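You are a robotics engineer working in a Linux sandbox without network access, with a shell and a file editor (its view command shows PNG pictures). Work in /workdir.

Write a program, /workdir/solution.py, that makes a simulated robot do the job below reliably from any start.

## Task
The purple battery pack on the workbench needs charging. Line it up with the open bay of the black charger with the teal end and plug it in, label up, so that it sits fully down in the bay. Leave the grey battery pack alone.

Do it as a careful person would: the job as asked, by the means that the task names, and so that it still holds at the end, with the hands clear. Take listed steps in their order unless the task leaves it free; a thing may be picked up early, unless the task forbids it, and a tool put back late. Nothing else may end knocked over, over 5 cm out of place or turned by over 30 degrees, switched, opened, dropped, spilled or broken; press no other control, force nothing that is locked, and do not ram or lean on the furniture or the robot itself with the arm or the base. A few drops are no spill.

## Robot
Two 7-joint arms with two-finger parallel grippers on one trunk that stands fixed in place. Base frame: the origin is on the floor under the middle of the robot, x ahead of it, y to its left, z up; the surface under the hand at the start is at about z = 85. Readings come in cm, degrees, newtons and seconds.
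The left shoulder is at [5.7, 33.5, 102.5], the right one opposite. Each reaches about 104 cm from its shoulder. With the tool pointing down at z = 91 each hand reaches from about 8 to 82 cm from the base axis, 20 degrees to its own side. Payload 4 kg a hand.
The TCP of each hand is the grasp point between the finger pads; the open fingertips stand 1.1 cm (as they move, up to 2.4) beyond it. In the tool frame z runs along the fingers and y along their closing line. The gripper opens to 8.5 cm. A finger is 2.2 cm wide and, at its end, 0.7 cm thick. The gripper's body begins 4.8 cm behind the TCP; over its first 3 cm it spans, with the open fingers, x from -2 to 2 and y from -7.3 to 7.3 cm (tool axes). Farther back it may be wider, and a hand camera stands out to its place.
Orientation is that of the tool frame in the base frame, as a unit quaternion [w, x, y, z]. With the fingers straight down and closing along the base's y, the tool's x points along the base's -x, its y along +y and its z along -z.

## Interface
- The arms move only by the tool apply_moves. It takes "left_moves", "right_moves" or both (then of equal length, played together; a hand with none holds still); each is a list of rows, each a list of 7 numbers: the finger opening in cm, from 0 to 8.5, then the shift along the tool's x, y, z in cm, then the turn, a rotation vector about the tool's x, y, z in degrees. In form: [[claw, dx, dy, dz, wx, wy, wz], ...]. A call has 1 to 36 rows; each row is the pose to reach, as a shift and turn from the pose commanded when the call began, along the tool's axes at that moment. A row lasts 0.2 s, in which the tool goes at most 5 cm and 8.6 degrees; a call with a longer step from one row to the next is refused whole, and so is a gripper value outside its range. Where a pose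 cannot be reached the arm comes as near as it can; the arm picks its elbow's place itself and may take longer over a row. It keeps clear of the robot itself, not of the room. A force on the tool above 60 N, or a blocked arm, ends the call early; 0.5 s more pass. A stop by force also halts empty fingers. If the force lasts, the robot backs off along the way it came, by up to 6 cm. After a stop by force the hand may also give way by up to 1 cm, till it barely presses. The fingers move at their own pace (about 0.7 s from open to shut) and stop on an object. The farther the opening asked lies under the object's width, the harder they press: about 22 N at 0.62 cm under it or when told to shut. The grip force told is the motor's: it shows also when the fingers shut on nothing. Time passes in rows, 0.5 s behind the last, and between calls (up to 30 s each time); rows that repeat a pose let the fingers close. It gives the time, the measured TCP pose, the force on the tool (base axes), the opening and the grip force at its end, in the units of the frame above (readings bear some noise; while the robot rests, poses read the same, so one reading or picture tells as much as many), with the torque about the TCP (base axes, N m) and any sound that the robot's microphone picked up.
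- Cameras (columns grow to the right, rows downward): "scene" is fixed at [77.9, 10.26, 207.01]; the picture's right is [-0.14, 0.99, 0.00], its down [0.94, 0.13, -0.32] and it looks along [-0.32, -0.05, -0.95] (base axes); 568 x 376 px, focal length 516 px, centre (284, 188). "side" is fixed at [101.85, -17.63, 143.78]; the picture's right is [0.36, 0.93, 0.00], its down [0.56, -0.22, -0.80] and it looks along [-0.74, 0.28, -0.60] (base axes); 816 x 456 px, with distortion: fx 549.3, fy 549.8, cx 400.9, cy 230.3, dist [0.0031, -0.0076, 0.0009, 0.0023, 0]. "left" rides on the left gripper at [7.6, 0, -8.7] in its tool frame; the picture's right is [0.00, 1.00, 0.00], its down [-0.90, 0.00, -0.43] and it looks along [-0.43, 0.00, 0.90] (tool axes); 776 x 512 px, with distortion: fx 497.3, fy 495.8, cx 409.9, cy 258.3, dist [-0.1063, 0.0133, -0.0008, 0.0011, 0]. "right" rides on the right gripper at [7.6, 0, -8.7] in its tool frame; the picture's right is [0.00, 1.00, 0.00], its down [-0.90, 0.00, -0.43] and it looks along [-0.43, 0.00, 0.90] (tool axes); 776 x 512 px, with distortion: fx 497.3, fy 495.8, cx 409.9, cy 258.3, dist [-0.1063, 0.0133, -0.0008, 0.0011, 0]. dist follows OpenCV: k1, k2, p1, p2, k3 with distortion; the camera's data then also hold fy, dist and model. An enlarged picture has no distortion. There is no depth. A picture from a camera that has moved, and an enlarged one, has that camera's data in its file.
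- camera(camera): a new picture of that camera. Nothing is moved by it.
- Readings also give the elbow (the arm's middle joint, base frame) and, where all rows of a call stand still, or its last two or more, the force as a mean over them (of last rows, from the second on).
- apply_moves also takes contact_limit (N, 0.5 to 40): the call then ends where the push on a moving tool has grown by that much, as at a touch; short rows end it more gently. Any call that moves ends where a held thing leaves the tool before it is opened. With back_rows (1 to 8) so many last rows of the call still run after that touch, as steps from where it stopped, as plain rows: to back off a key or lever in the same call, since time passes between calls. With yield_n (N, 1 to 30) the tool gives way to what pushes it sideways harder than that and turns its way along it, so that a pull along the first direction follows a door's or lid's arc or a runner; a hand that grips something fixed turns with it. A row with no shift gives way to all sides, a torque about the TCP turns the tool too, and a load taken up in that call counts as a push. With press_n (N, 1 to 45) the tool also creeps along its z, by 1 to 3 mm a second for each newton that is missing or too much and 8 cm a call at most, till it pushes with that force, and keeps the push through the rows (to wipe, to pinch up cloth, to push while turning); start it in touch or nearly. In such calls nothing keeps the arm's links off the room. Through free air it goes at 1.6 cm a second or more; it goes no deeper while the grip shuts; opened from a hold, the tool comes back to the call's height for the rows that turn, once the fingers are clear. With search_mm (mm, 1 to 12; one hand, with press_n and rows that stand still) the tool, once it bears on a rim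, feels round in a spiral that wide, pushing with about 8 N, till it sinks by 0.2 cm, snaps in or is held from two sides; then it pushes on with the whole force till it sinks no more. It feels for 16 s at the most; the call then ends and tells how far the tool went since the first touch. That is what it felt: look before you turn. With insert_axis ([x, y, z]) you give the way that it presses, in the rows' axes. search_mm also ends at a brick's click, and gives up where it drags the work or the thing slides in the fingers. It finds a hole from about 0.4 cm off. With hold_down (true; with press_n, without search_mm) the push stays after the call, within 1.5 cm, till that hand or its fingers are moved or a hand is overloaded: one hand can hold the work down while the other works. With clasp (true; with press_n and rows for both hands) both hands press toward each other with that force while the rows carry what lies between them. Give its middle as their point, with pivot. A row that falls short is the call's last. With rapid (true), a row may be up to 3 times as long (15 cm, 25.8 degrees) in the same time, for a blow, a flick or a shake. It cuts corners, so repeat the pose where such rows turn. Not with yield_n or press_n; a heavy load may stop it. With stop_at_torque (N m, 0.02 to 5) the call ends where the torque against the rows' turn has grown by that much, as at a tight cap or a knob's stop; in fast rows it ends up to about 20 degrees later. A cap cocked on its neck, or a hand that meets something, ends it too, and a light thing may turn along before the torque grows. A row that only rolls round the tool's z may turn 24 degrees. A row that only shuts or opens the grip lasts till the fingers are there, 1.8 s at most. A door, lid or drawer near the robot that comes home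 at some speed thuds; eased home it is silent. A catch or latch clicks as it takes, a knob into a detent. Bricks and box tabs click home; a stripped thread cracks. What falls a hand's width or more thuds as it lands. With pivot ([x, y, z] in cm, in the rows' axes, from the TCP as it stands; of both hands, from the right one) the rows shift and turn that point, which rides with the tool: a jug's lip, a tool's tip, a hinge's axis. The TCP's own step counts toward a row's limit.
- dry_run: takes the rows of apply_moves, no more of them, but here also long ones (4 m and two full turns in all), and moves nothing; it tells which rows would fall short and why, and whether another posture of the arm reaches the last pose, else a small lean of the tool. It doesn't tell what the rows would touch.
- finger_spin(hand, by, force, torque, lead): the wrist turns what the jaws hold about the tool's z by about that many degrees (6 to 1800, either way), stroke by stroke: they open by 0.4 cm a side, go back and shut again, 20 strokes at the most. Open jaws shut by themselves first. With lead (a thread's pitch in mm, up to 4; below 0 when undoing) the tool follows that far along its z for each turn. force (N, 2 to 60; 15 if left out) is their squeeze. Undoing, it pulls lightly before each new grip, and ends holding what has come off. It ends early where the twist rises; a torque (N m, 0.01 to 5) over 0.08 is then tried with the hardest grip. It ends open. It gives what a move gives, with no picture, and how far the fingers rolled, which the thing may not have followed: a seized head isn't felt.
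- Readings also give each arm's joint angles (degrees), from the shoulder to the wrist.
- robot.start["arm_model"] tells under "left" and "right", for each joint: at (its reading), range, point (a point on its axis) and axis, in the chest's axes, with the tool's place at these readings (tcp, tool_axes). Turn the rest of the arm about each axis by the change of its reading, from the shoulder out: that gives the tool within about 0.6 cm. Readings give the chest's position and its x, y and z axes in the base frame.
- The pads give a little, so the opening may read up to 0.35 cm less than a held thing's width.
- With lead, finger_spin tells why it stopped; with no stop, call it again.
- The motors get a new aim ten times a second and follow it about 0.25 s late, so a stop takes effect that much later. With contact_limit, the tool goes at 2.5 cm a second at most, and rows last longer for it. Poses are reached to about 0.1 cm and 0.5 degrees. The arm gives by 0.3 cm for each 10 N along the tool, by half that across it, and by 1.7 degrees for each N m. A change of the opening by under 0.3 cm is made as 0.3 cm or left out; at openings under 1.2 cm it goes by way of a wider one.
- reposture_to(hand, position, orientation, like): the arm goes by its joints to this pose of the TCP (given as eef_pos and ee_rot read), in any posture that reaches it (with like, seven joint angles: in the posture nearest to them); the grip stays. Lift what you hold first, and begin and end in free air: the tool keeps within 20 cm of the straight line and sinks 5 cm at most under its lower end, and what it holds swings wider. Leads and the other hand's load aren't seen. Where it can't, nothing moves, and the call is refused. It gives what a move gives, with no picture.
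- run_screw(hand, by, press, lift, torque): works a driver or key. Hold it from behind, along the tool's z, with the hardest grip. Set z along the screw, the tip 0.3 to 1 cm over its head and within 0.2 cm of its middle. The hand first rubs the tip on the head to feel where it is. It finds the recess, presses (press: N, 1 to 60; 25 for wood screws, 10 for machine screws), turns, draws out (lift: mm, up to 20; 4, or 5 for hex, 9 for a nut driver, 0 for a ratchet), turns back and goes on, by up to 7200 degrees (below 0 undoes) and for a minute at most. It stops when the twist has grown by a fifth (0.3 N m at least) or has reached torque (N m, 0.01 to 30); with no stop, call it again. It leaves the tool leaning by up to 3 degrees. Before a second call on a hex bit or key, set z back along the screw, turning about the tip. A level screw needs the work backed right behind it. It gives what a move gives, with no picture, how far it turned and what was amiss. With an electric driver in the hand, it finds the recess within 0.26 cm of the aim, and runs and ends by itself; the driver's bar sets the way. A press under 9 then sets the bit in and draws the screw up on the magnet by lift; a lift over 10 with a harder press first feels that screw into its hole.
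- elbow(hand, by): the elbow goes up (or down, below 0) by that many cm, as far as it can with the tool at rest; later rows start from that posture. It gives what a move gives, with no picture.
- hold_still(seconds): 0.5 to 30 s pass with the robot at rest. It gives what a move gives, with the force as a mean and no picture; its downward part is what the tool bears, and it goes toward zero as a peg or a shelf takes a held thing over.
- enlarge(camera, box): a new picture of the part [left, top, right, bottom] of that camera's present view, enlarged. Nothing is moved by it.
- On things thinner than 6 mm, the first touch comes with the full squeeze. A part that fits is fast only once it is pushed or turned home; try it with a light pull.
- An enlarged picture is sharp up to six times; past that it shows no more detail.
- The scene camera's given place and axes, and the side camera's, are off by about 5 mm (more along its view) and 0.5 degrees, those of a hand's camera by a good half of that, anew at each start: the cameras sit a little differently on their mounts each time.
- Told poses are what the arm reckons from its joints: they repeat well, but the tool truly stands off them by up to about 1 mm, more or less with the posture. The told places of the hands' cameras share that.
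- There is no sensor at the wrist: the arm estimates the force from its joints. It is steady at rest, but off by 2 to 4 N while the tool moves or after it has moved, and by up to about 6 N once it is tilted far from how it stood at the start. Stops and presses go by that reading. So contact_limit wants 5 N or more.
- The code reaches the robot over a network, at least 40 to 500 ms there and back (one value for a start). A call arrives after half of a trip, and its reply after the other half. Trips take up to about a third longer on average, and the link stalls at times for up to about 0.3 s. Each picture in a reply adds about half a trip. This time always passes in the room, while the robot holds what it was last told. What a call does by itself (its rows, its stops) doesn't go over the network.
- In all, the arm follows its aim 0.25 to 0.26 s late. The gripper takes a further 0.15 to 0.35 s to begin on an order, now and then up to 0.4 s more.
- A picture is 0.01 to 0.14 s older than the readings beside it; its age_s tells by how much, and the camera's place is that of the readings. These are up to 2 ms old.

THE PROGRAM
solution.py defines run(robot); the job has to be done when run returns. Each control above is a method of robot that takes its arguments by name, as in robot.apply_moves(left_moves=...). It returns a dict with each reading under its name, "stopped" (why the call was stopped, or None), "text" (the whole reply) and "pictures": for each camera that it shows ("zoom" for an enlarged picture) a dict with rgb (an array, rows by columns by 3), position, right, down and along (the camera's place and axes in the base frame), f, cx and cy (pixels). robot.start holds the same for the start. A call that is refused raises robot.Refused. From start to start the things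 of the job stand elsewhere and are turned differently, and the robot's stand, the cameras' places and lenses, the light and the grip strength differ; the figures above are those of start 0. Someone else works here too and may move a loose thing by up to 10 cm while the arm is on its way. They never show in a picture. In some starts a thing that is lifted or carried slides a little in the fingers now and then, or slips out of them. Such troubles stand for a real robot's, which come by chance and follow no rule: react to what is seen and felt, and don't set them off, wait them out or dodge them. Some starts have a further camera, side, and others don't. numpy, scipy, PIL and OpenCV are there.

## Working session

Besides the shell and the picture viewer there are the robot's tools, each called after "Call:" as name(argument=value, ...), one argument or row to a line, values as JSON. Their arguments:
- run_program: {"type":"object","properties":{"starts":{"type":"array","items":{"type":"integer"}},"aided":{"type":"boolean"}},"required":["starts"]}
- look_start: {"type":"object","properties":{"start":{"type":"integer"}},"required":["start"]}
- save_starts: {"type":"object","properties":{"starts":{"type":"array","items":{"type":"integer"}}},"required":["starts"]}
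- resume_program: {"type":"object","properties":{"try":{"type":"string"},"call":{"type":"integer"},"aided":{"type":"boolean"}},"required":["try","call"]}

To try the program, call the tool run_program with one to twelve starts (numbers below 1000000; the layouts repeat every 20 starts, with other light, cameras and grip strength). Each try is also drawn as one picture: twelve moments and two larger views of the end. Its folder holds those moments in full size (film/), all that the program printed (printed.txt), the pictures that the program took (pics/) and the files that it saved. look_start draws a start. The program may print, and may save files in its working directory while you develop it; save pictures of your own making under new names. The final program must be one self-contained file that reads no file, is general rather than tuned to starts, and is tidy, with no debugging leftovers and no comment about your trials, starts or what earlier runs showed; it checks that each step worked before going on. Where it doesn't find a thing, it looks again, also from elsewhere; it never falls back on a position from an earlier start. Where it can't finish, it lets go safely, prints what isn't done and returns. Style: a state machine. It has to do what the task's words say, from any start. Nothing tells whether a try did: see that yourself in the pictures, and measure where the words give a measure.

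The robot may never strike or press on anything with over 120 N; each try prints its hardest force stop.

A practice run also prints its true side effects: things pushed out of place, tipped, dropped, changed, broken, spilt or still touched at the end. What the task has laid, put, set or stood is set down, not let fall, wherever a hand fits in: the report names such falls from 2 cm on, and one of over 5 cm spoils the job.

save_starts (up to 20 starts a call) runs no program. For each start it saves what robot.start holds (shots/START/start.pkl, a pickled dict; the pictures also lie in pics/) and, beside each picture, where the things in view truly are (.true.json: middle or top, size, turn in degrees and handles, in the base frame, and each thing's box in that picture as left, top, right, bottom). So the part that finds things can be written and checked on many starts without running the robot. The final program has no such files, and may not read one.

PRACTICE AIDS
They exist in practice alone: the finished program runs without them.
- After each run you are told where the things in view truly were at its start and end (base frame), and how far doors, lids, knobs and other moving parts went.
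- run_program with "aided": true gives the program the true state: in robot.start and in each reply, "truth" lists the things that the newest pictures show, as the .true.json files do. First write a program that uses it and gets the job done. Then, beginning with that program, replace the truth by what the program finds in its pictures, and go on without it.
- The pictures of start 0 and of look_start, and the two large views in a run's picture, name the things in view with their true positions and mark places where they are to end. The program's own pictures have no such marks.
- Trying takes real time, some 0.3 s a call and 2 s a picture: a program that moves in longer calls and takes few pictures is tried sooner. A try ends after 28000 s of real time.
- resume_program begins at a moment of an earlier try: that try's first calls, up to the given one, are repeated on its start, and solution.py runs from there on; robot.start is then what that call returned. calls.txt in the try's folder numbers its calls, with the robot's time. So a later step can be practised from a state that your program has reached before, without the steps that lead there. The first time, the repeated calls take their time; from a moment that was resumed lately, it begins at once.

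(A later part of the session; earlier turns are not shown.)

```bash
cd /workdir && cat dev/build.sh && sh dev/build.sh && wc -l solution.py dev/vision.py dev/control.py && cat dev/vision.py
```

```text
cd /workdir
(printf "from collections import Counter, namedtuple\nfrom itertools import product\n\n"; cat dev/vision.py dev/control.py $1) > solution.py
python -c "import ast;ast.parse(open('solution.py').read())"
  1090 solution.py
   364 dev/vision.py
   723 dev/control.py
  2177 total
import cv2
import numpy as np
from scipy.ndimage import map_coordinates
from scipy.optimize import least_squares, minimize
from scipy.spatial.transform import Rotation

BENCH = 85.0
UP = np.array([0.0, 0.0, 1.0])


# ---------------------------------------------------------------- geometry


class Pose:
    """A rigid frame: rotation matrix R (its axes as columns) and origin p."""

    def __init__(self, R, p):
        self.R, self.p = np.asarray(R, float), np.asarray(p, float)

    def __mul__(self, other):
        return Pose(self.R @ other.R, self.at(other.p))

    def inverse(self):
        return Pose(self.R.T, -self.R.T @ self.p)

    def at(self, local):
        return np.asarray(local, float) @ self.R.T + self.p

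    def shifted(self, by):
        return Pose(self.R, self.p + by)

    @property
    def yaw(self):
        return np.degrees(np.arctan2(self.R[1, 0], self.R[0, 0]))

    @property
    def tilt(self):
        return np.degrees(np.arccos(np.clip(self.R[2, 2], -1, 1)))


def turn(axis, degrees):
    return Rotation.from_euler(axis, degrees, degrees=True).as_matrix()


def offset(x, y, z):
    return Pose(np.eye(3), [x, y, z])


def gap(a, b):
    """Distance and angle between two poses."""
    return np.linalg.norm(a.p - b.p), np.degrees(Rotation.from_matrix(a.R.T @ b.R).magnitude())


def wrap(degrees):
    return (degrees + 180) % 360 - 180


def levelled(pose):
    return Pose(turn("z", pose.yaw), pose.p)


def at_height(pose, z):
    return Pose(pose.R, np.r_[pose.p[:2], z])


def nudged(pose, v):
    """A pose turned by v[:3] degrees about, and shifted by v[3:] along, its own axes."""
    return pose * Pose(Rotation.from_rotvec(v[:3], degrees=True).as_matrix(), v[3:])


# ---------------------------------------------------------------- pictures

class View:
    """A picture with the geometry of its camera."""

    def __init__(self, picture):
        self.rgb = np.asarray(picture["rgb"], np.float32)
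        axes = np.array([picture["right"], picture["down"], picture["along"]], float).T
        self.pose = Pose(Rotation.from_matrix(axes).as_matrix(), picture["position"])
        self.f = picture["f"]
        self.K = np.array([[self.f, 0, picture["cx"] - 0.5],
                           [0, picture.get("fy", self.f), picture["cy"] - 0.5], [0, 0, 1]], float)
        self.dist = np.array(picture.get("dist", np.zeros(5)), float)
        r, g, b = np.log(cv2.GaussianBlur(self.rgb, (0, 0), 0.9) + 10).transpose(2, 0, 1)
        self.tints = {"purple": (r + b) / 2 - g, "teal": g - r}
        reddish = (self.tints["purple"] > 0.075) & (r - g > 0.02)
        purple = reddish & (b - g > 0.01) & (r - b < 0.4) & (r + b > 7.4)
        masks = {"purple": purple,
                 "purplish": purple | reddish & (r - b < 0.62) & (r > 4) & (r < 4.95),  # steep faces, lit by the wood
                 "teal": (self.tints["teal"] > 0.13) & (b - g > -0.14) & (b - g < 0.22) & (g + b > 7.4),
                 "wood": (r - b > 0.4) & (g > 4.5)}
        self.masks = {colour: mask.astype(np.uint8) for colour, mask in masks.items()}

    def rays(self, pixels):
        flat = cv2.undistortPoints(np.asarray(pixels, float).reshape(-1, 1, 2), self.K, self.dist)[:, 0]
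        return np.c_[flat, np.ones(len(flat))] @ self.pose.R.T

    def on_level(self, pixels, z):
        rays = self.rays(pixels)
        return self.pose.p + rays * ((z - self.pose.p[2]) / np.minimum(rays[:, 2:], -1e-3))

    def pixels(self, points):
        local = self.pose.inverse().at(np.reshape(points, (-1, 3)))
        pixels = cv2.projectPoints(local, np.zeros(3), np.zeros(3), self.K, self.dist)[0][:, 0]
        pixels[np.hypot(local[:, 0], local[:, 1]) > 1.3 * local[:, 2]] = -1e3
        return pixels

    def inside(self, pixels, margin=2):
        height, width = self.rgb.shape[:2]
        return np.all((pixels >= margin) & (pixels < [width - margin, height - margin]), axis=-1)

    def sample(self, image, pixels):
        return map_coordinates(image, [pixels[..., 1], pixels[..., 0]], order=1, mode="nearest")

    def brightness(self, frame, xs, ys):
        """Mean brightness of a patch of a frame's xy plane; None if it is out of the picture."""
        x, y = np.meshgrid(np.linspace(*xs, 12), np.linspace(*ys, 12))
        pixels = self.pixels(frame.at(np.c_[x.ravel(), y.ravel(), np.zeros(x.size)]))
        pixels = pixels[self.inside(pixels)]
        return self.sample(self.rgb[..., 1], pixels).mean() if len(pixels) > 70 else None

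    def patches(self, colour):
        """The convex outline of each patch of that colour, the largest first."""
        mask = self.masks[colour]
        count, parts, stats, _ = cv2.connectedComponentsWithStats(cv2.dilate(mask, np.ones((7, 7), np.uint8)))
        for i in 1 + np.argsort(-stats[1:, cv2.CC_STAT_AREA]):
            if stats[i, cv2.CC_STAT_AREA] > 200:
                yield cv2.convexHull(cv2.findNonZero(mask * (parts == i)))

    def label_borders(self, colour):
        """For each patch of that colour, the sub-pixel points inside it where the colour steps
        up to white, and the directions of those steps."""
        key = np.ascontiguousarray(self.rgb[..., 1 if colour == "purple" else 0])
        smooth = cv2.GaussianBlur(key, (0, 0), 0.9)
        ridges = cv2.Canny(smooth.astype(np.uint8), 20, 35, L2gradient=True)
        slope = [cv2.Sobel(cv2.GaussianBlur(key, (0, 0), 1.3), cv2.CV_32F, *d) for d in ((1, 0), (0, 1))]
        near = cv2.dilate(self.masks[colour], np.ones((3, 3), np.uint8)).astype(np.float32)
        tint = self.tints[colour]
        for outline in self.patches(colour):
            within = cv2.fillConvexPoly(np.zeros_like(key), outline, 1)
            reach = np.clip(np.sqrt(within.sum()) / 30, 2.2, 4.0)
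            points = np.argwhere(ridges * within)[:, ::-1].astype(float)
            points = points[self.inside(points, 5)]
            inward = np.stack([self.sample(s, points) for s in slope], axis=1)
            inward /= np.linalg.norm(inward, axis=1, keepdims=True) + 1e-9
            steps = np.linspace(-reach, reach, 21)
            across = points[:, None] + steps[:, None] * inward[:, None]
            profile = self.sample(key, across)
            keep = ((self.sample(near, across[:, 0]) > 0.5) & (self.sample(tint, across[:, -1]) < 0.6 * self.sample(tint, across[:, 0]))
                    & (profile[:, -1] > 1.2 * profile[:, 0] + 10) & (self.sample(within, points + 2 * reach * inward) > 0.5))
            if keep.sum() < 25:
                continue
            rise = np.diff(profile[keep], axis=1)
            weight = np.maximum(rise - 0.3 * rise.max(axis=1, keepdims=True), 0)
            shift = weight @ (steps[1:] + steps[:-1]) / 2 / weight.sum(axis=1)
            border = np.stack([points[keep] + shift[:, None] * inward[keep], inward[keep]])
            yield border
            columns, rows = points[keep].astype(int).T
            marks = np.zeros_like(ridges)
            marks[rows, columns] = 1
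            chains = cv2.connectedComponents(cv2.dilate(marks, np.ones((2, 2), np.uint8)))[1][rows, columns]
            for chain, length in enumerate(np.bincount(chains)):
                if 40 < length < 0.95 * len(chains):
                    yield border[:, chains == chain]

    def on_plane(self, rays, frame):
        """Where rays meet a frame's xy plane, and how many pixels a cm measures there."""
        eye, local = frame.inverse().at(self.pose.p), rays @ frame.R
        depth = -eye[2] / np.minimum(local[:, 2], -1e-3)
        return eye[:2] + depth[:, None] * local[:, :2], self.f / np.maximum(depth, 1)

    def flattened(self, border, frame):
        """Border points in a frame's xy plane, with the angles of their outward normals."""
        points, inward = border
        xy = self.on_plane(self.rays(points), frame)[0]
        tangent = self.on_plane(self.rays(points + inward[:, ::-1] * [1, -1]), frame)[0] - xy
        return xy, np.arctan2(tangent[:, 0], -tangent[:, 1])

    def fit_label(self, border, size, guess, spread):
        """Fits a rectangle to border points. spread: how far it may stray from the guess (degrees
        about and cm along the guess's axes). Gives its pose and the number of its edges seen."""
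        rays, half = self.rays(border[0]), size / 2
        edge = np.round(self.flattened(border, guess)[1] / (np.pi / 2)).astype(int) % 4
        axis, sign, index = edge % 2, np.where(edge < 2, 1, -1), np.arange(len(edge))

        def misses(v):
            xy, scale = self.on_plane(rays, nudged(guess, v))
            return (sign * xy[index, axis] - half[axis]) * scale, xy[index, 1 - axis] / half[1 - axis]

        def residuals(v, softness):
            miss = misses(v)[0]
            return np.r_[softness * np.arcsinh(miss / softness) * weight, v / spread]

        v, weight = np.zeros(6), np.full(len(edge), np.sqrt(40 / len(edge)))
        for softness in (3, 1, 0.5):
            v = least_squares(residuals, v, args=(softness,), method="lm", max_nfev=150).x
            miss, along = misses(v)
            weight = np.sqrt(40 / len(edge)) * (np.abs(miss) < 3 * softness + 2 * np.median(np.abs(miss))) * (np.abs(along) < 1.2)
        good = (np.abs(miss) < 1.3) & (np.abs(along) < 1)
        edges = sum(len(np.unique(np.floor(5 * along[good & (edge == e)]))) >= 3 for e in range(4))
        return nudged(guess, v), edges * (good.mean() > 0.4)


# ---------------------------------------------------------------- labels

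def arrow_score(view, label):
    """How much darker the pack's label is where its arrow should be than at the other end."""
    arrow, blank = view.brightness(label, (1.6, 2.1), (-.3, .3)), view.brightness(label, (-2.8, -1.3), (-1.6, 1.6))
    return -1 if arrow is None or blank is None else 1 - arrow / blank


def bay_score(view, label):
    """How well the charger's bold print and black body lie on the label's -x side."""
    bold, fine = (view.brightness(label, xs, (-3.3, 3.3)) for xs in ((-.9, -.2), (.2, .9)))
    rails = [view.brightness(label, (-7, -3.5), ys) for ys in ((-5, -4.2), (4.2, 5))]
    rails = [r for r in rails if r is not None]
    if bold is None or fine is None or (rails and min(rails) > 0.65 * fine):
        return -1
    return 1 - bold / fine + (0.1 * (1 - min(rails) / fine) if rails else 0)


# A label: the colour round it, its size, where it sits on its thing, how to tell its two ends
# apart and the least score that this takes. The pack's pose is that of the middle of its upper
# face, with x towards the arrow; the charger's is that of its label, with x away from the bay.
Label = namedtuple("Label", "colour size place score least")
PACK = Label("purple", np.array([6.02, 4.62]), offset(0.42, 0, 0), arrow_score, 0.2)
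CHARGER = Label("teal", np.array([2.62, 9.02]), offset(0, 0, 0), bay_score, 0.03)

# How far a label may stray from its guess: degrees about, then cm along, its own axes.
LEVEL = np.array([0.5, 0.5, 90, 10, 10, 1.0])
STANDING = np.array([0.5, 0.5, 90, 10, 10, 5.0])
FREE = np.array([25, 25, 90, 10, 10, 5.0])
STILL = np.array([3, 3, 10, 2, 2, 1.0])
PINCHED = np.array([2, 20, 2, 3, 1, 3.0])


def rough_labels(view, border, size, plane, spread):
    """Poses parallel to a frame's xy plane whose rectangle about matches the border points."""
    xy, normals = view.flattened(border, plane)
    yaw = np.angle(np.exp(4j * normals).sum()) / 4
    R = turn("z", np.degrees(yaw))
    edge = np.round((normals - yaw) / (np.pi / 2)).astype(int) % 4
    if np.bincount(edge, minlength=4).min() < 3:
        return
    high, low = np.reshape([np.median((xy @ R[:2, :2])[edge == e, e % 2]) for e in range(4)], (2, 2))
    if min(high - low) < 0.5:
        return
    scale = np.sqrt(size.prod() / np.prod(high - low))
    origin = plane.at(R @ np.r_[(high + low) / 2, 0])
    if spread[5] > 1:
        origin = view.pose.p + (origin - view.pose.p) * scale
    if 0.5 < scale < 2:
        yield Pose(plane.R @ R, origin)
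        yield Pose(plane.R @ R @ turn("z", 90), origin)


def find_label(view, label, plane, spread):
    """The pose of a thing whose label is seen whole, looked for round a frame's xy plane; or None."""
    best, least = None, label.least
    for border in view.label_borders(label.colour):
        for guess in rough_labels(view, border, label.size, plane, spread):
            fit, edges = view.fit_label(border, label.size, guess, spread)
            for pose in (fit, fit * Pose(turn("z", 180), np.zeros(3))) if edges == 4 else ():
                score = label.score(view, pose)
                if score > least:
                    best, least = pose * label.place.inverse(), score
    return best


def track_label(view, label, guess, spread):
    """The pose of a thing near a guess, from three edges of its label or more; or None."""
    for border in view.label_borders(label.colour):
        fit, edges = view.fit_label(border, label.size, guess * label.place, spread)
        pose = fit * label.place.inverse()
        if edges >= 3 and np.linalg.norm(pose.p - guess.p) < 4:
            return pose
    return None


# ---------------------------------------------------------------- a pack that has tumbled

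class Lie:
    """A way for the pack to rest. In the frame of its upper face: its size, with y across the
    faces that the fingers take, and the direction in which its label faces."""

    def __init__(self, size, facing):
        self.size, self.facing = np.array(size), np.array(facing)
        _, self.width, self.height = size


UPRIGHT = Lie([9.3, 6.6, 5.4], [0, 0, 1])
ON_SIDE = Lie([9.3, 5.4, 6.6], [0, -1, 0])
ON_END = Lie([6.6, 5.4, 9.3], [0, -1, 0])
UPSIDE_DOWN = Lie([9.3, 6.6, 5.4], [0, 0, -1])


class Silhouette:
    """The colours that a view shows round a purple patch, to be matched with a purple and black box."""

    # How ill each colour (neutral, purple, wood) suits the background, the purple half and the black half.
    COSTS = np.array([[0, 1, 0], [0.7, 0, 1], [0, 1, 0.7]])

    def __init__(self, view, outline):
        within = cv2.fillConvexPoly(np.zeros_like(view.masks["purplish"]), outline, 1)
        rims = cv2.findContours(view.masks["purplish"] * within, cv2.RETR_EXTERNAL, cv2.CHAIN_APPROX_SIMPLE)[0]
        purple = cv2.drawContours(np.zeros_like(within), rims, -1, 1, cv2.FILLED)
        centre = np.argwhere(within).mean(axis=0)[::-1]
        self.eye, self.aim = view.pose.p, view.rays(centre)[0]
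        self.place = view.on_level(centre, BENCH + 7)[0]
        span, index = 9 * view.f / np.linalg.norm(self.place - self.eye), np.arange(4000)
        spiral = span * np.sqrt(index / len(index)) * np.exp(1j * np.pi * (3 - np.sqrt(5)) * index)
        pixels = np.round(centre + np.c_[spiral.real, spiral.imag])
        pixels = pixels[view.inside(pixels)]
        columns, rows = pixels.astype(int).T
        self.rays = view.rays(pixels)
        self.colours = np.where(purple[rows, columns], 1, 2 * view.masks["wood"][rows, columns])

    def misfit(self, lie, top):
        """How much a box there leaves unexplained, as a share of the purple."""
        eye, rays = top.inverse().at(self.eye) + lie.height / 2 * UP, self.rays @ top.R
        reach = (lie.size / 2 - 0.16) / np.abs(rays)
        entry, leave = (-eye / rays - reach).max(axis=1), (-eye / rays + reach).min(axis=1)
        black = (eye + entry[:, None] * rays) @ lie.facing < -0.35
        return self.COSTS[(entry < leave) * (1 + black), self.colours].sum() / max((self.colours == 1).sum(), 1)


def find_silhouette(view, colour, near, radius):
    """The largest patch of that colour that lies near a place; or None."""
    silhouettes = (Silhouette(view, outline) for outline in view.patches(colour))
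    return next((s for s in silhouettes if np.linalg.norm((s.place - near)[:2]) < radius), None)


def fit_body(silhouettes):
    """How the pack rests and the pose of its upper face, from views of it from two sides; or None."""
    across = [np.eye(3) - np.outer(s.aim, s.aim) / (s.aim @ s.aim) for s in silhouettes]
    patch = np.linalg.solve(sum(across) + 0.01 * np.eye(3),
                            sum(a @ s.eye for a, s in zip(across, silhouettes)) + 0.01 * silhouettes[0].place)

    def misfit(fit):
        return np.mean([s.misfit(*fit) for s in silhouettes]) + 0.001 * fit[1].tilt

    def improve(fit, degrees, cm):
        lie, top = fit
        steps = np.r_[degrees, cm, cm, cm]
        options = {"initial_simplex": np.r_[np.zeros((1, 6)), np.eye(6)], "maxfev": 160}
        found = minimize(lambda v: misfit((lie, nudged(top, v * steps))), np.zeros(6),
                         method="Nelder-Mead", options=options)
        return lie, nudged(top, found.x * steps)

    fits = []
    for lie in (UPRIGHT, ON_SIDE, ON_END, UPSIDE_DOWN):
        to_top = offset(0, -1.2 * lie.facing[1], 2 - 1.3 * lie.facing[2])
        guesses = [(lie, Pose(turn("z", yaw), patch) * to_top) for yaw in range(0, 360, 15)]
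        fits += [improve(fit, [0, 0, 10], 1) for fit in sorted(guesses, key=misfit)[:3]]
    fits.sort(key=misfit)
    best = improve(fits[0], [0, 0, 3], 0.3)
    if misfit(best) > 0.12:
        fits = [improve(fit, [lean, lean, 10], 1) for fit in fits[:5] for lean in (20, -20)]
        leaning = improve(min(fits, key=misfit), [8, 8, 4], 0.4)
        dbg("    level", round(misfit(best), 2), "leaning", round(misfit(leaning), 2), show(leaning[1]))  # DEBUG
        if misfit(leaning) < 0.7 * misfit(best):
            best = leaning
    dbg("    body", best[0].size, best[0].facing, show(best[1]), round(misfit(best), 2))  # DEBUG
    return best if misfit(best) < 0.45 else None
```

```bash
cd /workdir && sed -n 1,420p dev/control.py
```

```text
# ---------------------------------------------------------------- arms

OPEN, SHUT = 8.5, 0.0
TOUCH = 8                       # N; a push this much higher counts as contact
FINGER = np.array([2.2, 0.8])   # width and thickness of a fingertip


def tool_down(heading):
    """Fingers straight down, the hand camera looking out towards that heading."""
    return turn("z", heading) @ np.diag([-1.0, 1.0, -1.0])


def heading_of(tool):
    return np.degrees(np.arctan2(-tool.R[0, 1], tool.R[1, 1]))


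class Arm:
    def __init__(self, robot, name):
        self.robot, self.name = robot, name
        self.side = 1 if name == "left" else -1
        self.reply, self.claw = robot.start, OPEN
        model = robot.start["arm_model"][name]
        joints = np.array(model["point"])
        self.shoulder = np.r_[joints[0, :2], joints[1, 2]] + robot.start["chest position"]
        self.upper_arm = np.linalg.norm(joints[3] - joints[1])
        self.forearm = np.linalg.norm(joints[5] - joints[3])
        self.hand_length = np.linalg.norm(model["tcp"] - joints[5])
        self.mount = self.pose.inverse() * View(robot.start["pictures"][name]).pose
        self.camera_error = np.zeros(3)

    def reading(self, what):
        return self.reply[f"{self.name}_{what}"]

    @property
    def pose(self):
        return Pose(Rotation.from_quat(np.roll(self.reading("ee_rot"), -1)).as_matrix(), self.reading("eef_pos"))

    @property
    def wrist_is_flipped(self):
        return self.reading("joint angles")[5] < 0 or abs(self.reading("joint angles")[4]) > 120

    def is_at(self, goal, cm, degrees):
        distance, angle = gap(self.pose, goal)
        return distance < cm and angle < degrees

    def look(self):
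        view = View(self.robot.camera(camera=self.name)["pictures"][self.name])
        view.pose = view.pose * offset(*self.camera_error)
        return view

    def view_pose(self, heading, point, distance, lean):
        """The tool pose, leaning towards the shoulder, that shows a point just above the picture's middle."""
        axis = np.cross(point - self.shoulder, UP)
        R = Rotation.from_rotvec(lean * axis / np.linalg.norm(axis), degrees=True).as_matrix() @ tool_down(heading)
        return Pose(R, point - R @ self.mount.at([0, -0.12 * distance, distance]))

    def to_wrist(self, tool):
        return tool.at([0, 0, -self.hand_length]) - self.shoulder

    def spare_reach(self, tool):
        return self.upper_arm + self.forearm - np.linalg.norm(self.to_wrist(tool))

    def to_top_elbow(self, tool):
        """From the shoulder to the highest place that the elbow can take at that pose."""
        wrist = self.to_wrist(tool)
        span = np.linalg.norm(wrist)
        along = min((self.upper_arm ** 2 - self.forearm ** 2 + span ** 2) / (2 * span), self.upper_arm)
        across = UP - wrist * wrist[2] / span ** 2
        return along * wrist / span + np.sqrt(self.upper_arm ** 2 - along ** 2) * across / np.linalg.norm(across)

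    def bearing(self, tool):
        x, y, _ = self.to_wrist(tool)
        return np.degrees(np.arctan2(y, x))

    def wrist_roll(self, tool):
        """About what the last joint reads at that pose."""
        return wrap(180 - self.side * (heading_of(tool) - self.bearing(tool)))

    def spin_to(self, goal):
        """The turn about the vertical that leads to a pose, the way round that the wrist allows."""
        shortest = wrap(heading_of(goal) - heading_of(self.pose))
        if abs(shortest) < 20:
            return shortest
        roll = self.wrist_roll(goal) - self.reading("joint angles")[6]
        allowed = self.bearing(goal) - self.bearing(self.pose) - self.side * roll
        return shortest + 360 * round((allowed - shortest) / 360)

    def play(self, rows, **options):
        rows = [[self.claw] + [float(v) for v in row] for row in rows]
        self.reply = self.robot.apply_moves(**{f"{self.name}_moves": rows}, **options)
        self.log()  # DEBUG
        return self.reply["stopped"]

    def log(self, what=""):  # DEBUG
        dbg("   ", self.reply["clock"], self.name, what, self.reading("eef_pos"), round(heading_of(self.pose), 1), self.reading("opening"), self.reading("ft_force"), self.reading("joint angles"), "E", self.reading("elbow"), self.reply["stopped"], [l for l in self.reply["text"].split("\n") if not l.startswith(("left_", "right_", "chest", "clock", "right joints", "left joints", "stopped"))])  # DEBUG
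# DEBUG
    def grip(self, claw):
        self.claw = claw
        self.play([np.zeros(6)] * 4)

    def press_down(self, force, way=(0, 0, 0)):
        """Bears down with a force while going along a way."""
        to_tool = self.pose.R.T
        rows = np.outer(np.linspace(0, 1, 8 + int(np.linalg.norm(way))), np.r_[to_tool @ way, 0, 0, 0])
        self.play(rows, press_n=force, insert_axis=(to_tool @ -UP).tolist())

    def raise_elbow(self):
        """Turning the hand lets the elbow sink, and the upper arm with it; this undoes that,
        unless the wrist is so straight that it would flip."""
        sunk = (self.shoulder + self.to_top_elbow(self.pose))[2] - self.reading("elbow")[2]
        if sunk > 1.5 and abs(self.reading("joint angles")[5]) > 30:
            self.reply = self.robot.elbow(hand=self.name, by=float(sunk))
            self.log(f"elbow {sunk:.1f}")  # DEBUG

    def step(self, goal, speed=18.0, **options):
        """Goes straight towards a pose, turning by 100 degrees at the most.
        Gives whether that was the whole way, and why it was stopped."""
        self.raise_elbow()
        start, spin = self.pose, self.spin_to(goal)
        shift = goal.p - start.p
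        tip = Rotation.from_matrix((turn("z", spin) @ start.R).T @ goal.R).as_rotvec(degrees=True)
        angle = abs(spin) + np.linalg.norm(tip)
        count = 1.3 * max(np.linalg.norm(shift) / (0.2 * speed), angle / 8.0)
        share = 1 / max(np.ceil(count / 30), np.ceil(angle / 100), 1)
        times = np.linspace(0, 1, int(count * share) + 2)[1:]
        rows = []
        for f in share * (times - 0.25 * np.sin(2 * np.pi * times) / (2 * np.pi)):
            R = turn("z", f * spin) @ start.R @ Rotation.from_rotvec(f * tip, degrees=True).as_matrix()
            rows.append(np.r_[start.R.T @ shift * f, Rotation.from_matrix(start.R.T @ R).as_rotvec(degrees=True)])
        return share == 1, self.play(rows + rows[-1:], **options)

    def move(self, goal, **options):
        """Goes all the way to a pose; tells why it was stopped, if it was."""
        for _ in range(6):
            whole, stopped = self.step(goal, **options)
            if whole or stopped:
                return stopped
        return "the arm gets no farther"

    def park(self):
        """Up and out to the arm's own side, in a posture that reaches far."""
        rest = Pose(tool_down(35 * self.side), self.shoulder + [30, self.side, 18])
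        if self.is_at(rest, 2, 10):
            return
        if self.pose.p[2] < rest.p[2] - 9:
            self.move(Pose(self.pose.R, np.r_[self.pose.p[:2], rest.p[2] - 7]))
        self.move(Pose(self.pose.R, rest.p) if self.wrist_is_flipped else rest)
        joints = self.reading("joint angles")
        if abs(joints[0]) > 75 or abs(joints[2]) > 110 or self.wrist_is_flipped:
            try:
                self.reply = self.robot.reposture_to(
                    hand=self.name, position=rest.p.tolist(),
                    orientation=np.roll(Rotation.from_matrix(rest.R).as_quat(), 1).tolist(),
                    like=[0, 0, 0, 75, 0, 105, 145])
                self.log("reposture")  # DEBUG
            except self.robot.Refused:
                print(f"The {self.name} arm keeps its posture.")


# ---------------------------------------------------------------- the job

# In the charger's frame:
CHARGER_HEIGHT = 5.5
CHARGER_PLAN = np.mgrid[-12.75:2.3:0.25, -5.5:5.6:0.25, 0:1].reshape(3, -1).T
SEAT = offset(-7.2, 0, 3.0)
RAIL_TOP = np.array([-26.2, 0, 14.0])               # far top edge of the socket rail, under the upper arms
FREE_PLACE = np.array([9.3, 0, -CHARGER_HEIGHT])    # on the bench, where the pack fits at any turn
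TIPPING_PLACE = FREE_PLACE + [11.2, 0, 0]           # far enough out for a leaning hand to clear the charger

ARM_RADIUS = 6.3
GRIP_DEPTH = 1.2    # as deep as lets the fingertips clear the charger once the pack is down
HOVER = 5.0
CLEARANCE = 3.5     # under the carried pack: if it slips, it is out of the fingers before it lands
HEADINGS = {180: 0, 0: 1, 90: 2, -90: 2}    # of a grip, with their costs
LEANS = (0, 10, 20, 30)
MOST_STRAIN = 6     # poses that suit the arm worse than this are not gone to
MOST_VISITS = {"survey": 8, "slide": 8}     # 30 to any other state


class Lost(Exception):
    """The pack has left the fingers."""


class Grip:
    """A way to come at the pack from above: with which arm, where on the pack the hand camera looks
    (0 or 180 to take it; crosswise only serves to slide it), and how far the hand leans to reach farther."""

    def __init__(self, arm, heading, lean):
        self.arm, self.heading, self.lean = arm, heading, lean
        self.tool = Pose(tool_down(heading) @ turn("y", lean), [0, 0, lean / 90 - GRIP_DEPTH])

    def on(self, pack, above=0.0):
        return pack * self.tool.shifted(above * UP)


class Job:
    """A state machine: each state does one step, checks it and returns the next state."""

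    def __init__(self, robot):
        self.robot = robot
        self.arms = [Arm(robot, "right"), Arm(robot, "left")]
        self.grips = [Grip(*way) for way in product(self.arms, HEADINGS, LEANS)]
        self.grip = None                # the grip in use
        self.pack = None                # the pose of the pack's upper face
        self.lie = UPRIGHT
        self.glimpsed = False           # only the pack's rough place is known
        self.charger = None
        self.site = None                # where the charger stood at first
        self.sighted_by = set()         # the arms whose cameras have measured the charger
        self.held = None                # the pack in the tool's frame, while it is held
        self.sander = np.zeros((0, 3))
        self.failed = {}                # for a grip that did not get round the pack, where that lay
        self.visits = Counter()

    def run(self):
        state = self.survey
        while state is not None:
            self.visits[state.__name__] += 1
            if self.visits[state.__name__] > MOST_VISITS.get(state.__name__, 30):
                state = self.give_up
            dbg("State:", state.__name__)  # DEBUG
            try:
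                state = state()
            except Lost:
                state = self.recover
            except self.robot.Refused as refusal:
                print("A call was refused:", refusal)
                state = self.give_up if state != self.give_up else self.report_failure

    # Places

    @property
    def arm(self):
        return self.grip.arm

    @property
    def seat(self):
        return self.charger * SEAT

    def tipped(self, share):
        """A tumbled pack on its lower edge, part of the way from the free place to past its balance."""
        width, height = self.lie.width, self.lie.height
        angle = share * max(np.degrees(np.arctan2(width, height)) + 10, 54)
        foot = Pose(turn("z", 90), FREE_PLACE + share * (TIPPING_PLACE - FREE_PLACE))
        edge = self.charger * foot * Pose(turn("x", -angle), [0, width / 2, 0])
        return edge * offset(0, -width / 2, height)

    @property
    def target(self):
        return self.seat if self.lie is UPRIGHT else self.tipped(1)

    def lifted(self, pack):
        """The pack raised over the charger's top; a tumbled one in front of the charger stays low."""
        stays_low = self.lie is not UPRIGHT and self.charger.inverse().at(pack.p)[0] > 5.5
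        floor = BENCH if stays_low else self.charger.p[2]
        return at_height(pack, floor + CLEARANCE + self.lie.height)

    def turning_place(self, yaw):
        """The carried pack where the hand has room to turn it."""
        return self.lifted(Pose(turn("z", yaw), self.seat.p if self.lie is UPRIGHT else self.charger.at(FREE_PLACE)))

    def is_seated(self):
        off = self.seat.inverse() * self.pack
        dbg("    seat", show(off))  # DEBUG
        return np.abs(off.p[:2]).max() < 0.6 and abs(off.p[2]) < 0.25 and off.tilt < 3 and abs(off.yaw) < 6

    def gap_to_charger(self, frame, size):
        """The gap between a level rectangle and the charger; below zero where they overlap."""
        beyond = np.abs((levelled(frame).inverse() * self.charger).at(CHARGER_PLAN)[:, :2]) - np.divide(size[:2], 2)
        return (np.linalg.norm(np.maximum(beyond, 0), axis=1) + np.minimum(beyond.max(axis=1), 0)).min()

    @property
    def is_on_charger(self):
        return self.gap_to_charger(self.pack, [0, 0]) < 0.5

    # Choices

    def strain(self, arm, tool):
        """How ill a pose suits an arm: out of reach, the wrist at its end, or the upper arm or the
        hand camera close to the socket rail."""
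        edge, elbow = self.site.at(RAIL_TOP) - arm.shoulder, arm.to_top_elbow(tool)
        headroom = (edge[0] * elbow[2] - edge[2] * elbow[0]) / np.hypot(elbow[0], elbow[2]) - ARM_RADIUS
        camera = self.site.inverse().at(tool.at(arm.mount.p))
        excess = [1 - arm.spare_reach(tool), abs(arm.wrist_roll(tool)) - 158, 3.5 - headroom, -15.5 - camera[0]]
        return np.maximum(excess, 0) @ [10, 1, 4, 3]

    def crowding(self, arm, tool):
        """How close a pose brings the hand or its camera to the sander."""
        parts = tool.at([arm.mount.p, [0, 0, -20]])
        return 2 * (9 - np.linalg.norm((self.sander[:, None] - parts)[..., :2], axis=2).min(initial=9))

    def swing(self, grip):
        """How far a grip has to turn the pack, the way round that the wrist allows."""
        first, last = (grip.arm.wrist_roll(grip.on(self.turning_place(p.yaw))) for p in (self.pack, self.target))
        return grip.arm.side * (first - last)

    def route_strain(self, grip):
        turning = map(self.turning_place, self.pack.yaw + np.linspace(0, self.swing(grip), 5))
        route = [self.pack, self.pack.shifted(HOVER * UP), self.lifted(self.pack), *turning, self.target]
        return max(self.strain(grip.arm, grip.on(pack)) for pack in route)

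    def has_failed(self, grip):
        return grip in self.failed and np.linalg.norm(self.failed[grip] - self.pack.p) < 2

    def can_carry(self, grip):
        """Whether the open fingers fit down beside the pack and the arm manages the whole way."""
        fingers_fit = (self.pack.p[2] > self.charger.p[2] + 2
                       or self.gap_to_charger(self.pack, [FINGER[0], OPEN + 2 * FINGER[1]]) > 0.2)
        return (grip.heading % 180 == 0 and (self.lie is UPRIGHT or grip.lean <= 10) and fingers_fit
                and not self.has_failed(grip) and self.route_strain(grip) < MOST_STRAIN)

    def hover(self, grip):
        """The tool over the pack: square to it to take it, else level above its highest corner."""
        if self.can_carry(grip):
            return grip.on(self.pack, HOVER)
        return grip.on(levelled(self.pack), HOVER + np.abs(self.pack.R[2, :2]) @ self.lie.size[:2] / 2)

    def cost(self, grip):
        arm, hover = grip.arm, self.hover(grip)
        if self.can_carry(grip):
            effort = self.route_strain(grip) + abs(self.swing(grip)) / 90
        else:
            effort = 30 + 5 * self.strain(arm, hover) + 5 * self.has_failed(grip)
        return (effort + self.crowding(arm, hover) + 0.15 * grip.lean + HEADINGS[grip.heading]
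                - 2 * (arm in self.sighted_by) - (grip is self.grip))

    def way_out(self):
        """The slide that brings the pack nearest to the free place, clear of the charger; or None."""
        least = min(self.gap_to_charger(self.pack, self.lie.size), 0) - 0.1
        to_free_place = (self.charger.at(FREE_PLACE) - self.pack.p) * [1, 1, 0]
        ways = [length * turn("z", heading)[:, 0] for length in range(3, 10) for heading in range(0, 360, 15)]
        for way in sorted(ways, key=lambda way: np.linalg.norm(way - to_free_place)):
            gaps = [self.gap_to_charger(self.pack.shifted(share * way), self.lie.size) for share in (.2, .4, .7, 1)]
            if min(gaps) > least and self.strain(self.arm, self.arm.pose.shifted(way)) < MOST_STRAIN:
                return way
        return None

    # Senses and motions

    def overviews(self):
        """Pictures of the bench, with how to read them: from the fixed cameras, then from the hands."""
        for name in ("scene", "side"):
            if name in self.robot.start["pictures"]:
                view = View(self.robot.camera(camera=name)["pictures"][name])
                if name == "scene":
                    teal = view.masks["teal"] * (view.tints["teal"] > 0.35)
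                    teal = cv2.morphologyEx(teal, cv2.MORPH_OPEN, np.ones((7, 7)))
                    pixels = 4 * np.argwhere(teal[::4, ::4])[:, ::-1]
                    self.sander = view.on_level(pixels, BENCH + CHARGER_HEIGHT) if len(pixels) else self.sander[:0]
                yield view, LEVEL
        for arm in self.arms:
            for x, y in ((40, 20), (44, 4), (54, 10)):
                arm.move(Pose(tool_down(0), [x, y * arm.side, BENCH + 30]))
                yield arm.look(), FREE
            arm.park()

    def look_at(self, point, heading, distance):
        """A picture of a point from the hand, which leans as far as its arm needs."""
        poses = [self.arm.view_pose(heading, point, distance, lean) for lean in LEANS]
        self.arm.move(min(poses, key=lambda tool: self.strain(self.arm, tool) + self.crowding(self.arm, tool)))
        return self.arm.look()

    def see_pack(self, view):
        """Measures the pack by its label, if that faces up and is in the picture. Also notices
        if the charger has been pushed."""
        charger = find_label(view, CHARGER, self.charger, STANDING)
        if charger is not None and 0.8 < gap(charger, self.charger)[0] < 12:
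            dbg("    charger moved", show(charger))  # DEBUG
            self.charger = levelled(charger)
        pack = find_label(view, PACK, self.pack, FREE) or find_label(view, PACK, levelled(self.pack), FREE)
        dbg("    pack", show(pack))  # DEBUG
        if pack is None or pack.tilt > 55:
            return False
        self.pack, self.lie, self.glimpsed = levelled(pack) if pack.tilt < 3 else pack, UPRIGHT, False
        return True

    def see_charger(self, view):
        charger = track_label(view, CHARGER, self.charger, STANDING) or find_label(view, CHARGER, self.charger, STANDING)
        dbg("    charger", show(charger))  # DEBUG
        if charger is not None:
            self.charger = levelled(charger)

    def track_pack(self, view, guess, spread):
        """A tumbled pack shows no label from above, so there the guess has to do."""
        return track_label(view, PACK, guess, spread) if self.lie is UPRIGHT else guess

    def see_held(self):
        """Makes sure that the pack is in the fingers and measures how it sits there.
        Gives the picture, or None if the label cannot be made out."""
        arm = self.arm
        for _ in range(2):
            if arm.reading("opening") < self.lie.width - 0.5:
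                raise Lost
            view = arm.look()
            pack = self.track_pack(view, arm.pose * self.held, PINCHED)
            dbg("    held", show(pack), "in grip", pack and show(self.grip.tool * arm.pose.inverse() * pack))  # DEBUG
            if pack is not None and gap(self.grip.on(pack), arm.pose)[0] < 2.8:
                self.held, self.pack = arm.pose.inverse() * pack, pack
                return view
            arm.grip(SHUT)
        return None

    def bring_pack(self, pose, **options):
        return self.arm.move(pose * self.held.inverse(), **options)

    def let_go(self):
        self.arm.grip(OPEN)
        self.held = None
        self.arm.move(self.arm.pose.shifted(HOVER * UP), speed=10)

    def set_down(self):
        """Stands the held pack on the free place, turned as little as the arm allows."""
        pack, to_tool = self.arm.pose * self.held, self.held.inverse()
        places = [Pose(turn("z", pack.yaw + spin), self.charger.at(FREE_PLACE + self.lie.height * UP))
                  for spin in (0, 45, -45, 90, -90, 135, -135, 180)]
        place = min(places, key=lambda pose: self.strain(self.arm, self.lifted(pose) * to_tool) // MOST_STRAIN)
        height = max(pack.p[2], self.lifted(pack).p[2])
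        turning = [] if place is places[0] else [self.turning_place(pack.yaw), self.turning_place(place.yaw)]
```

```bash
cd /workdir && sed -n 420,730p dev/control.py
```

```text
        turning = [] if place is places[0] else [self.turning_place(pack.yaw), self.turning_place(place.yaw)]
        for pose in (pack, *turning, place):
            self.bring_pack(at_height(pose, height))
        self.bring_pack(place.shifted(-UP), contact_limit=TOUCH)
        self.pack = place
        self.let_go()

    def rise(self, arm):
        """Takes a hand off the bench, to the free space over the charger."""
        if self.charger is not None and arm.pose.p[2] < self.charger.p[2] + 18:
            arm.move(Pose(tool_down(heading_of(arm.pose)), self.seat.p + 19.5 * UP))

    def clear_away(self, arm):
        self.rise(arm)
        arm.park()

    # States

    def survey(self):
        """Clears the view and finds pack, charger and sander roughly."""
        for arm in self.arms:
            self.clear_away(arm)
        pack = patch = charger = None
        for view, spread in self.overviews():
            pack = pack or find_label(view, PACK, offset(0, 0, BENCH + UPRIGHT.height), spread)
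            charger = charger or find_label(view, CHARGER, offset(0, 0, BENCH + CHARGER_HEIGHT), LEVEL)
            dbg("    pack", show(pack), "charger", show(charger))  # DEBUG
            if charger and not (self.sighted_by and gap(charger, self.charger)[0] < 3):
                self.charger, self.sighted_by = levelled(charger), set()
            if self.charger is None:
                continue
            patch = patch or find_silhouette(view, "purple", self.charger.p, 40)
            if pack or (patch and spread is FREE):
                break
        if self.charger is None or not (pack or patch):
            return self.survey if self.visits["survey"] % 3 else self.give_up
        self.site = self.site or self.charger
        local = self.charger.inverse().at(self.sander)
        self.sander = self.sander[(np.abs(local[:, 1]) > 8) & (local[:, 0] > -15)]
        self.pack, self.lie = levelled(pack) if pack else offset(*patch.place), UPRIGHT
        self.glimpsed = pack is None or self.is_on_charger
        return self.plan

    def plan(self):
        """Chooses a grip that suits both where the pack is and where it has to go, or else one to slide it."""
        self.grip = min(self.grips, key=self.cost)
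        dbg("    grip", self.arm.name, self.grip.heading, self.grip.lean, round(self.cost(self.grip), 1))  # DEBUG
        for arm in self.arms:
            if arm is not self.arm:
                self.clear_away(arm)
        if self.arm not in self.sighted_by:
            return self.sight_charger
        if self.glimpsed:
            return self.inspect
        return self.approach if self.strain(self.arm, self.hover(self.grip)) < MOST_STRAIN else self.survey

    def sight_charger(self):
        """Measures the charger from two opposite sides, which also tells how far the hand camera
        stands off its given place."""
        arm, cameras, poses = self.arm, [], []
        arm.move(Pose(tool_down(heading_of(arm.pose)), self.seat.p + 19.5 * UP))
        for heading in (180, 0) if self.grip.heading == 0 else (0, 180):
            for distance in (21, 28):
                view = self.look_at(self.charger.p, self.charger.yaw + heading, distance)
                pose = find_label(view, CHARGER, self.charger, STANDING)
                dbg("    charger", show(pose))  # DEBUG
                if pose is not None:
                    cameras.append(view.pose.R)
                    poses.append(pose)
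                    break
        if len(poses) == 2:
            first, second = (pose.p for pose in poses)
            error = np.linalg.solve(np.r_[(cameras[1] - cameras[0])[:2], cameras[1][2:]],
                                    np.r_[(first - second)[:2], BENCH + CHARGER_HEIGHT - second[2]])
            dbg("    error", error.round(2))  # DEBUG
            if np.linalg.norm(error) > 2:
                return self.survey
            arm.camera_error += error
            charger = levelled(poses[1]).shifted(cameras[1] @ error)
            if not self.sighted_by and gap(charger, self.charger)[0] < 3:
                self.pack = self.pack.shifted(charger.p - self.charger.p)
            if gap(charger, self.site)[0] < 3:
                self.site = charger
            self.charger = charger
        elif not self.sighted_by:
            return self.survey
        self.sighted_by.add(arm)
        return self.plan

    def inspect(self):
        """Looks at the pack from two sides to tell how it lies."""
        arm, silhouettes = self.arm, []
        self.pack = at_height(levelled(self.pack), BENCH + 7)
        self.rise(arm)
        if arm.wrist_is_flipped:
            arm.park()
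            arm.move(Pose(arm.pose.R, self.seat.p + 19.5 * UP))
        for swing in (-65, 65):
            heading = arm.bearing(Pose(tool_down(0), self.pack.p)) + 180 + swing
            view = self.look_at(self.pack.p, heading, 28)
            if self.see_pack(view):
                return self.verify if self.is_seated() else self.plan
            silhouettes.append(find_silhouette(view, "purplish", self.pack.p, 18))
            if silhouettes[-1] is None:
                return self.survey
            self.pack = offset(*silhouettes[-1].place)
        body = fit_body(silhouettes)
        if body is None:
            return self.survey
        (self.lie, self.pack), self.glimpsed = body, False
        return self.plan

    def approach(self):
        """Hovers over the pack until it is seen to lie still, square under the open fingers."""
        arm, hover = self.arm, self.hover(self.grip)
        if abs(arm.spin_to(hover)) > 30:
            for heading in (heading_of(arm.pose), heading_of(hover)):
                over_charger = Pose(tool_down(heading), self.charger.at([-2, 0, 12]))
                if not arm.is_at(over_charger, 5, 10):
                    arm.move(over_charger)
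        if np.linalg.norm((hover.p - arm.pose.p)[:2]) > 4:
            arm.move(hover.shifted(3 * UP + 0.25 * (self.seat.p - hover.p) * [1, 1, 0]))
        for _ in range(5):
            hover, before = self.hover(self.grip), self.pack
            if arm.move(hover, contact_limit=TOUCH + 4) or not arm.is_at(hover, 1.0, 5):
                self.failed[self.grip] = self.pack.p
                return self.plan
            view = arm.look()
            if self.lie is UPRIGHT:
                there = self.see_pack(view)
            else:
                silhouette = find_silhouette(view, "purplish", self.pack.p, 10)
                there = silhouette is not None and silhouette.misfit(self.lie, self.pack) < 0.7
                dbg("    misfit", silhouette and silhouette.misfit(self.lie, self.pack))  # DEBUG
            if not there:
                return self.relocate
            distance, angle = gap(self.pack, before)
            if distance > 2 or angle > 10 or self.strain(arm, self.hover(self.grip)) > MOST_STRAIN:
                return self.plan
            if distance < 0.2 and angle < 1.5:
                return self.grasp if self.can_carry(self.grip) else self.slide
        return self.relocate

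    def relocate(self):
        """Looks for the pack again from where the hand is, and failing that from farther off."""
        self.robot.hold_still(seconds=1.0)
        if not self.see_pack(self.arm.look()):
            self.arm.move(self.arm.pose.shifted(3 * UP))
            return self.inspect
        return self.verify if self.is_seated() else self.plan

    def slide(self):
        """Presses the shut fingers on the pack and draws it towards the free place."""
        arm, hover, way = self.arm, self.arm.pose, self.way_out()
        dbg("    way", way)  # DEBUG
        self.failed.clear()
        if way is None or self.is_on_charger:
            return self.survey
        arm.grip(SHUT)
        if arm.move(at_height(hover, self.pack.p[2] + 0.5), contact_limit=TOUCH):
            arm.press_down(10, way)
            self.pack = self.pack.shifted(way)
        arm.move(at_height(arm.pose, hover.p[2]), speed=10)
        arm.grip(OPEN)
        return self.relocate

    def grasp(self):
        """Lowers the fingers round the pack, sees that it is still between them and shuts them."""
        arm, hover = self.arm, self.arm.pose
        touched = arm.move(self.grip.on(self.pack), contact_limit=TOUCH)
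        pack = self.track_pack(arm.look(), self.pack, STILL)
        dbg("    between", show(pack))  # DEBUG
        if pack is None:
            self.failed[self.grip] = self.pack.p
        else:
            off = self.grip.on(pack).inverse() * arm.pose
            if abs(off.p[0]) < 0.6 and abs(off.p[1]) < 0.5 and off.p[2] > -0.9 and abs(off.yaw) < 4:
                arm.grip(SHUT)
                if abs(arm.reading("opening") - self.lie.width) < 0.5:
                    self.held = arm.pose.inverse() * pack
                    return self.lift
                arm.grip(OPEN)
            elif touched and gap(pack, self.pack)[0] < 0.5:
                self.failed = dict.fromkeys(self.grips, self.pack.p)
        arm.move(hover, speed=10)
        return self.plan if self.lie is UPRIGHT else self.inspect

    def lift(self):
        """Lifts the pack straight up."""
        if self.see_held() is None:
            return self.put_back
        self.bring_pack(at_height(self.pack, max(self.lifted(self.pack).p[2], self.pack.p[2] + 1)), speed=10)
        return self.put_back if self.see_held() is None else self.carry

    def carry(self):
        """Brings the pack to where there is room and turns it there, a stretch at a time."""
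        place = self.turning_place(self.pack.yaw)
        height = max(place.p[2], self.lifted(self.pack).p[2])
        for pose in (at_height(place, height), self.turning_place(self.target.yaw)):
            for _ in range(6):
                whole, stopped = self.arm.step(pose * self.held.inverse(), speed=14)
                if self.see_held() is None or stopped:
                    return self.put_back
                if whole:
                    break
        return self.align if self.lie is UPRIGHT else self.tip_over

    def tip_over(self):
        """Rests a tumbled pack on its lower edge, past its balance, and lets it sink over one finger."""
        arm = self.arm
        for share in (1 / 3, 2 / 3, 1):
            stopped = self.bring_pack(self.tipped(share).shifted(CLEARANCE * UP), contact_limit=2 * TOUCH)
            if self.see_held() is None or stopped:
                return self.put_back
        self.bring_pack(self.target.shifted(-UP), contact_limit=TOUCH)
        arm.move(arm.pose.shifted(0.4 * UP))
        arm.grip(min(self.lie.width + 2, OPEN))
        self.held = None
        arm.move(arm.pose * offset(0, 0, -4), speed=3)
        arm.move(arm.pose.shifted(8 * UP))
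        arm.grip(OPEN)
        return self.inspect

    def align(self):
        """Brings the pack's foot square over the bay's mouth, by what the hand camera sees."""
        for _ in range(6):
            view = self.see_held()
            if view is None:
                return self.put_back
            self.see_charger(view)
            mouth = self.seat.shifted(2.9 * UP)
            off, angle = (mouth.inverse() * self.pack).p, gap(mouth, self.pack)[1]
            aside = np.abs(off[:2]).max()
            dbg("    off", off.round(2), round(angle, 1))  # DEBUG
            if aside < 0.12 and abs(off[2]) < 0.3 and angle < 1:
                return self.insert
            self.bring_pack(self.lifted(mouth) if aside > 1 or angle > 6 else mouth, speed=6)
        return self.insert if aside < 0.3 else self.put_back

    def insert(self):
        """Lowers the pack to the bay's floor and presses it home."""
        touched = self.bring_pack(self.seat.shifted(-0.9 * UP), speed=2.5, contact_limit=TOUCH)
        if self.see_held() is None:
            return self.put_back
        off = self.seat.inverse() * self.pack
        dbg("    off", show(off))  # DEBUG
        if -0.4 < off.p[2] < 0.8 and off.tilt < 6:
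            self.arm.press_down(14)
            return self.release
        self.bring_pack(self.lifted(self.pack), speed=6)
        return self.align if touched and self.visits["insert"] % 2 else self.put_back

    def release(self):
        self.let_go()
        return self.verify

    def verify(self):
        """Measures the pack against the charger once the fingers are off it."""
        heading = self.charger.yaw + (0 if self.grip.heading == 0 else 180)
        if not self.see_pack(self.look_at(self.seat.p, heading, 19)):
            return self.inspect
        self.see_charger(self.look_at(self.charger.p, heading, 22))
        return self.finish if self.is_seated() else self.plan

    def recover(self):
        """The pack has slipped out: frees the hand and looks where it lies."""
        print("The pack slipped out of the fingers.")
        self.pack, self.held = self.arm.pose * self.held, None
        self.arm.move(self.arm.pose.shifted(2 * UP))
        self.arm.grip(OPEN)
        return self.relocate

    def put_back(self):
        """Stands the pack on the bench again, to begin afresh."""
        self.set_down()
        self.sighted_by.clear()
        return self.survey

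    def finish(self):
        self.clear_away(self.arm)
        print("The purple pack sits fully down in the charger, label up, its arrow to the teal end.")

    def give_up(self):
        if self.held is not None:
            self.set_down()
        for arm in self.arms:
            self.clear_away(arm)
        return self.report_failure

    def report_failure(self):
        print("Not done: the purple pack is not seated in the charger.")


def dbg(*a):  # DEBUG
    print(*a, file=open("debug.txt", "a"))  # DEBUG
# DEBUG
# DEBUG
def show(P):  # DEBUG
    np.set_printoptions(suppress=True)  # DEBUG
    return None if P is None else f"{P.p.round(2)} {Rotation.from_matrix(P.R).as_euler('xyz', degrees=True).round(1)}"  # DEBUG
# DEBUG
# DEBUG
def run(robot):
    Job(robot).run()
```

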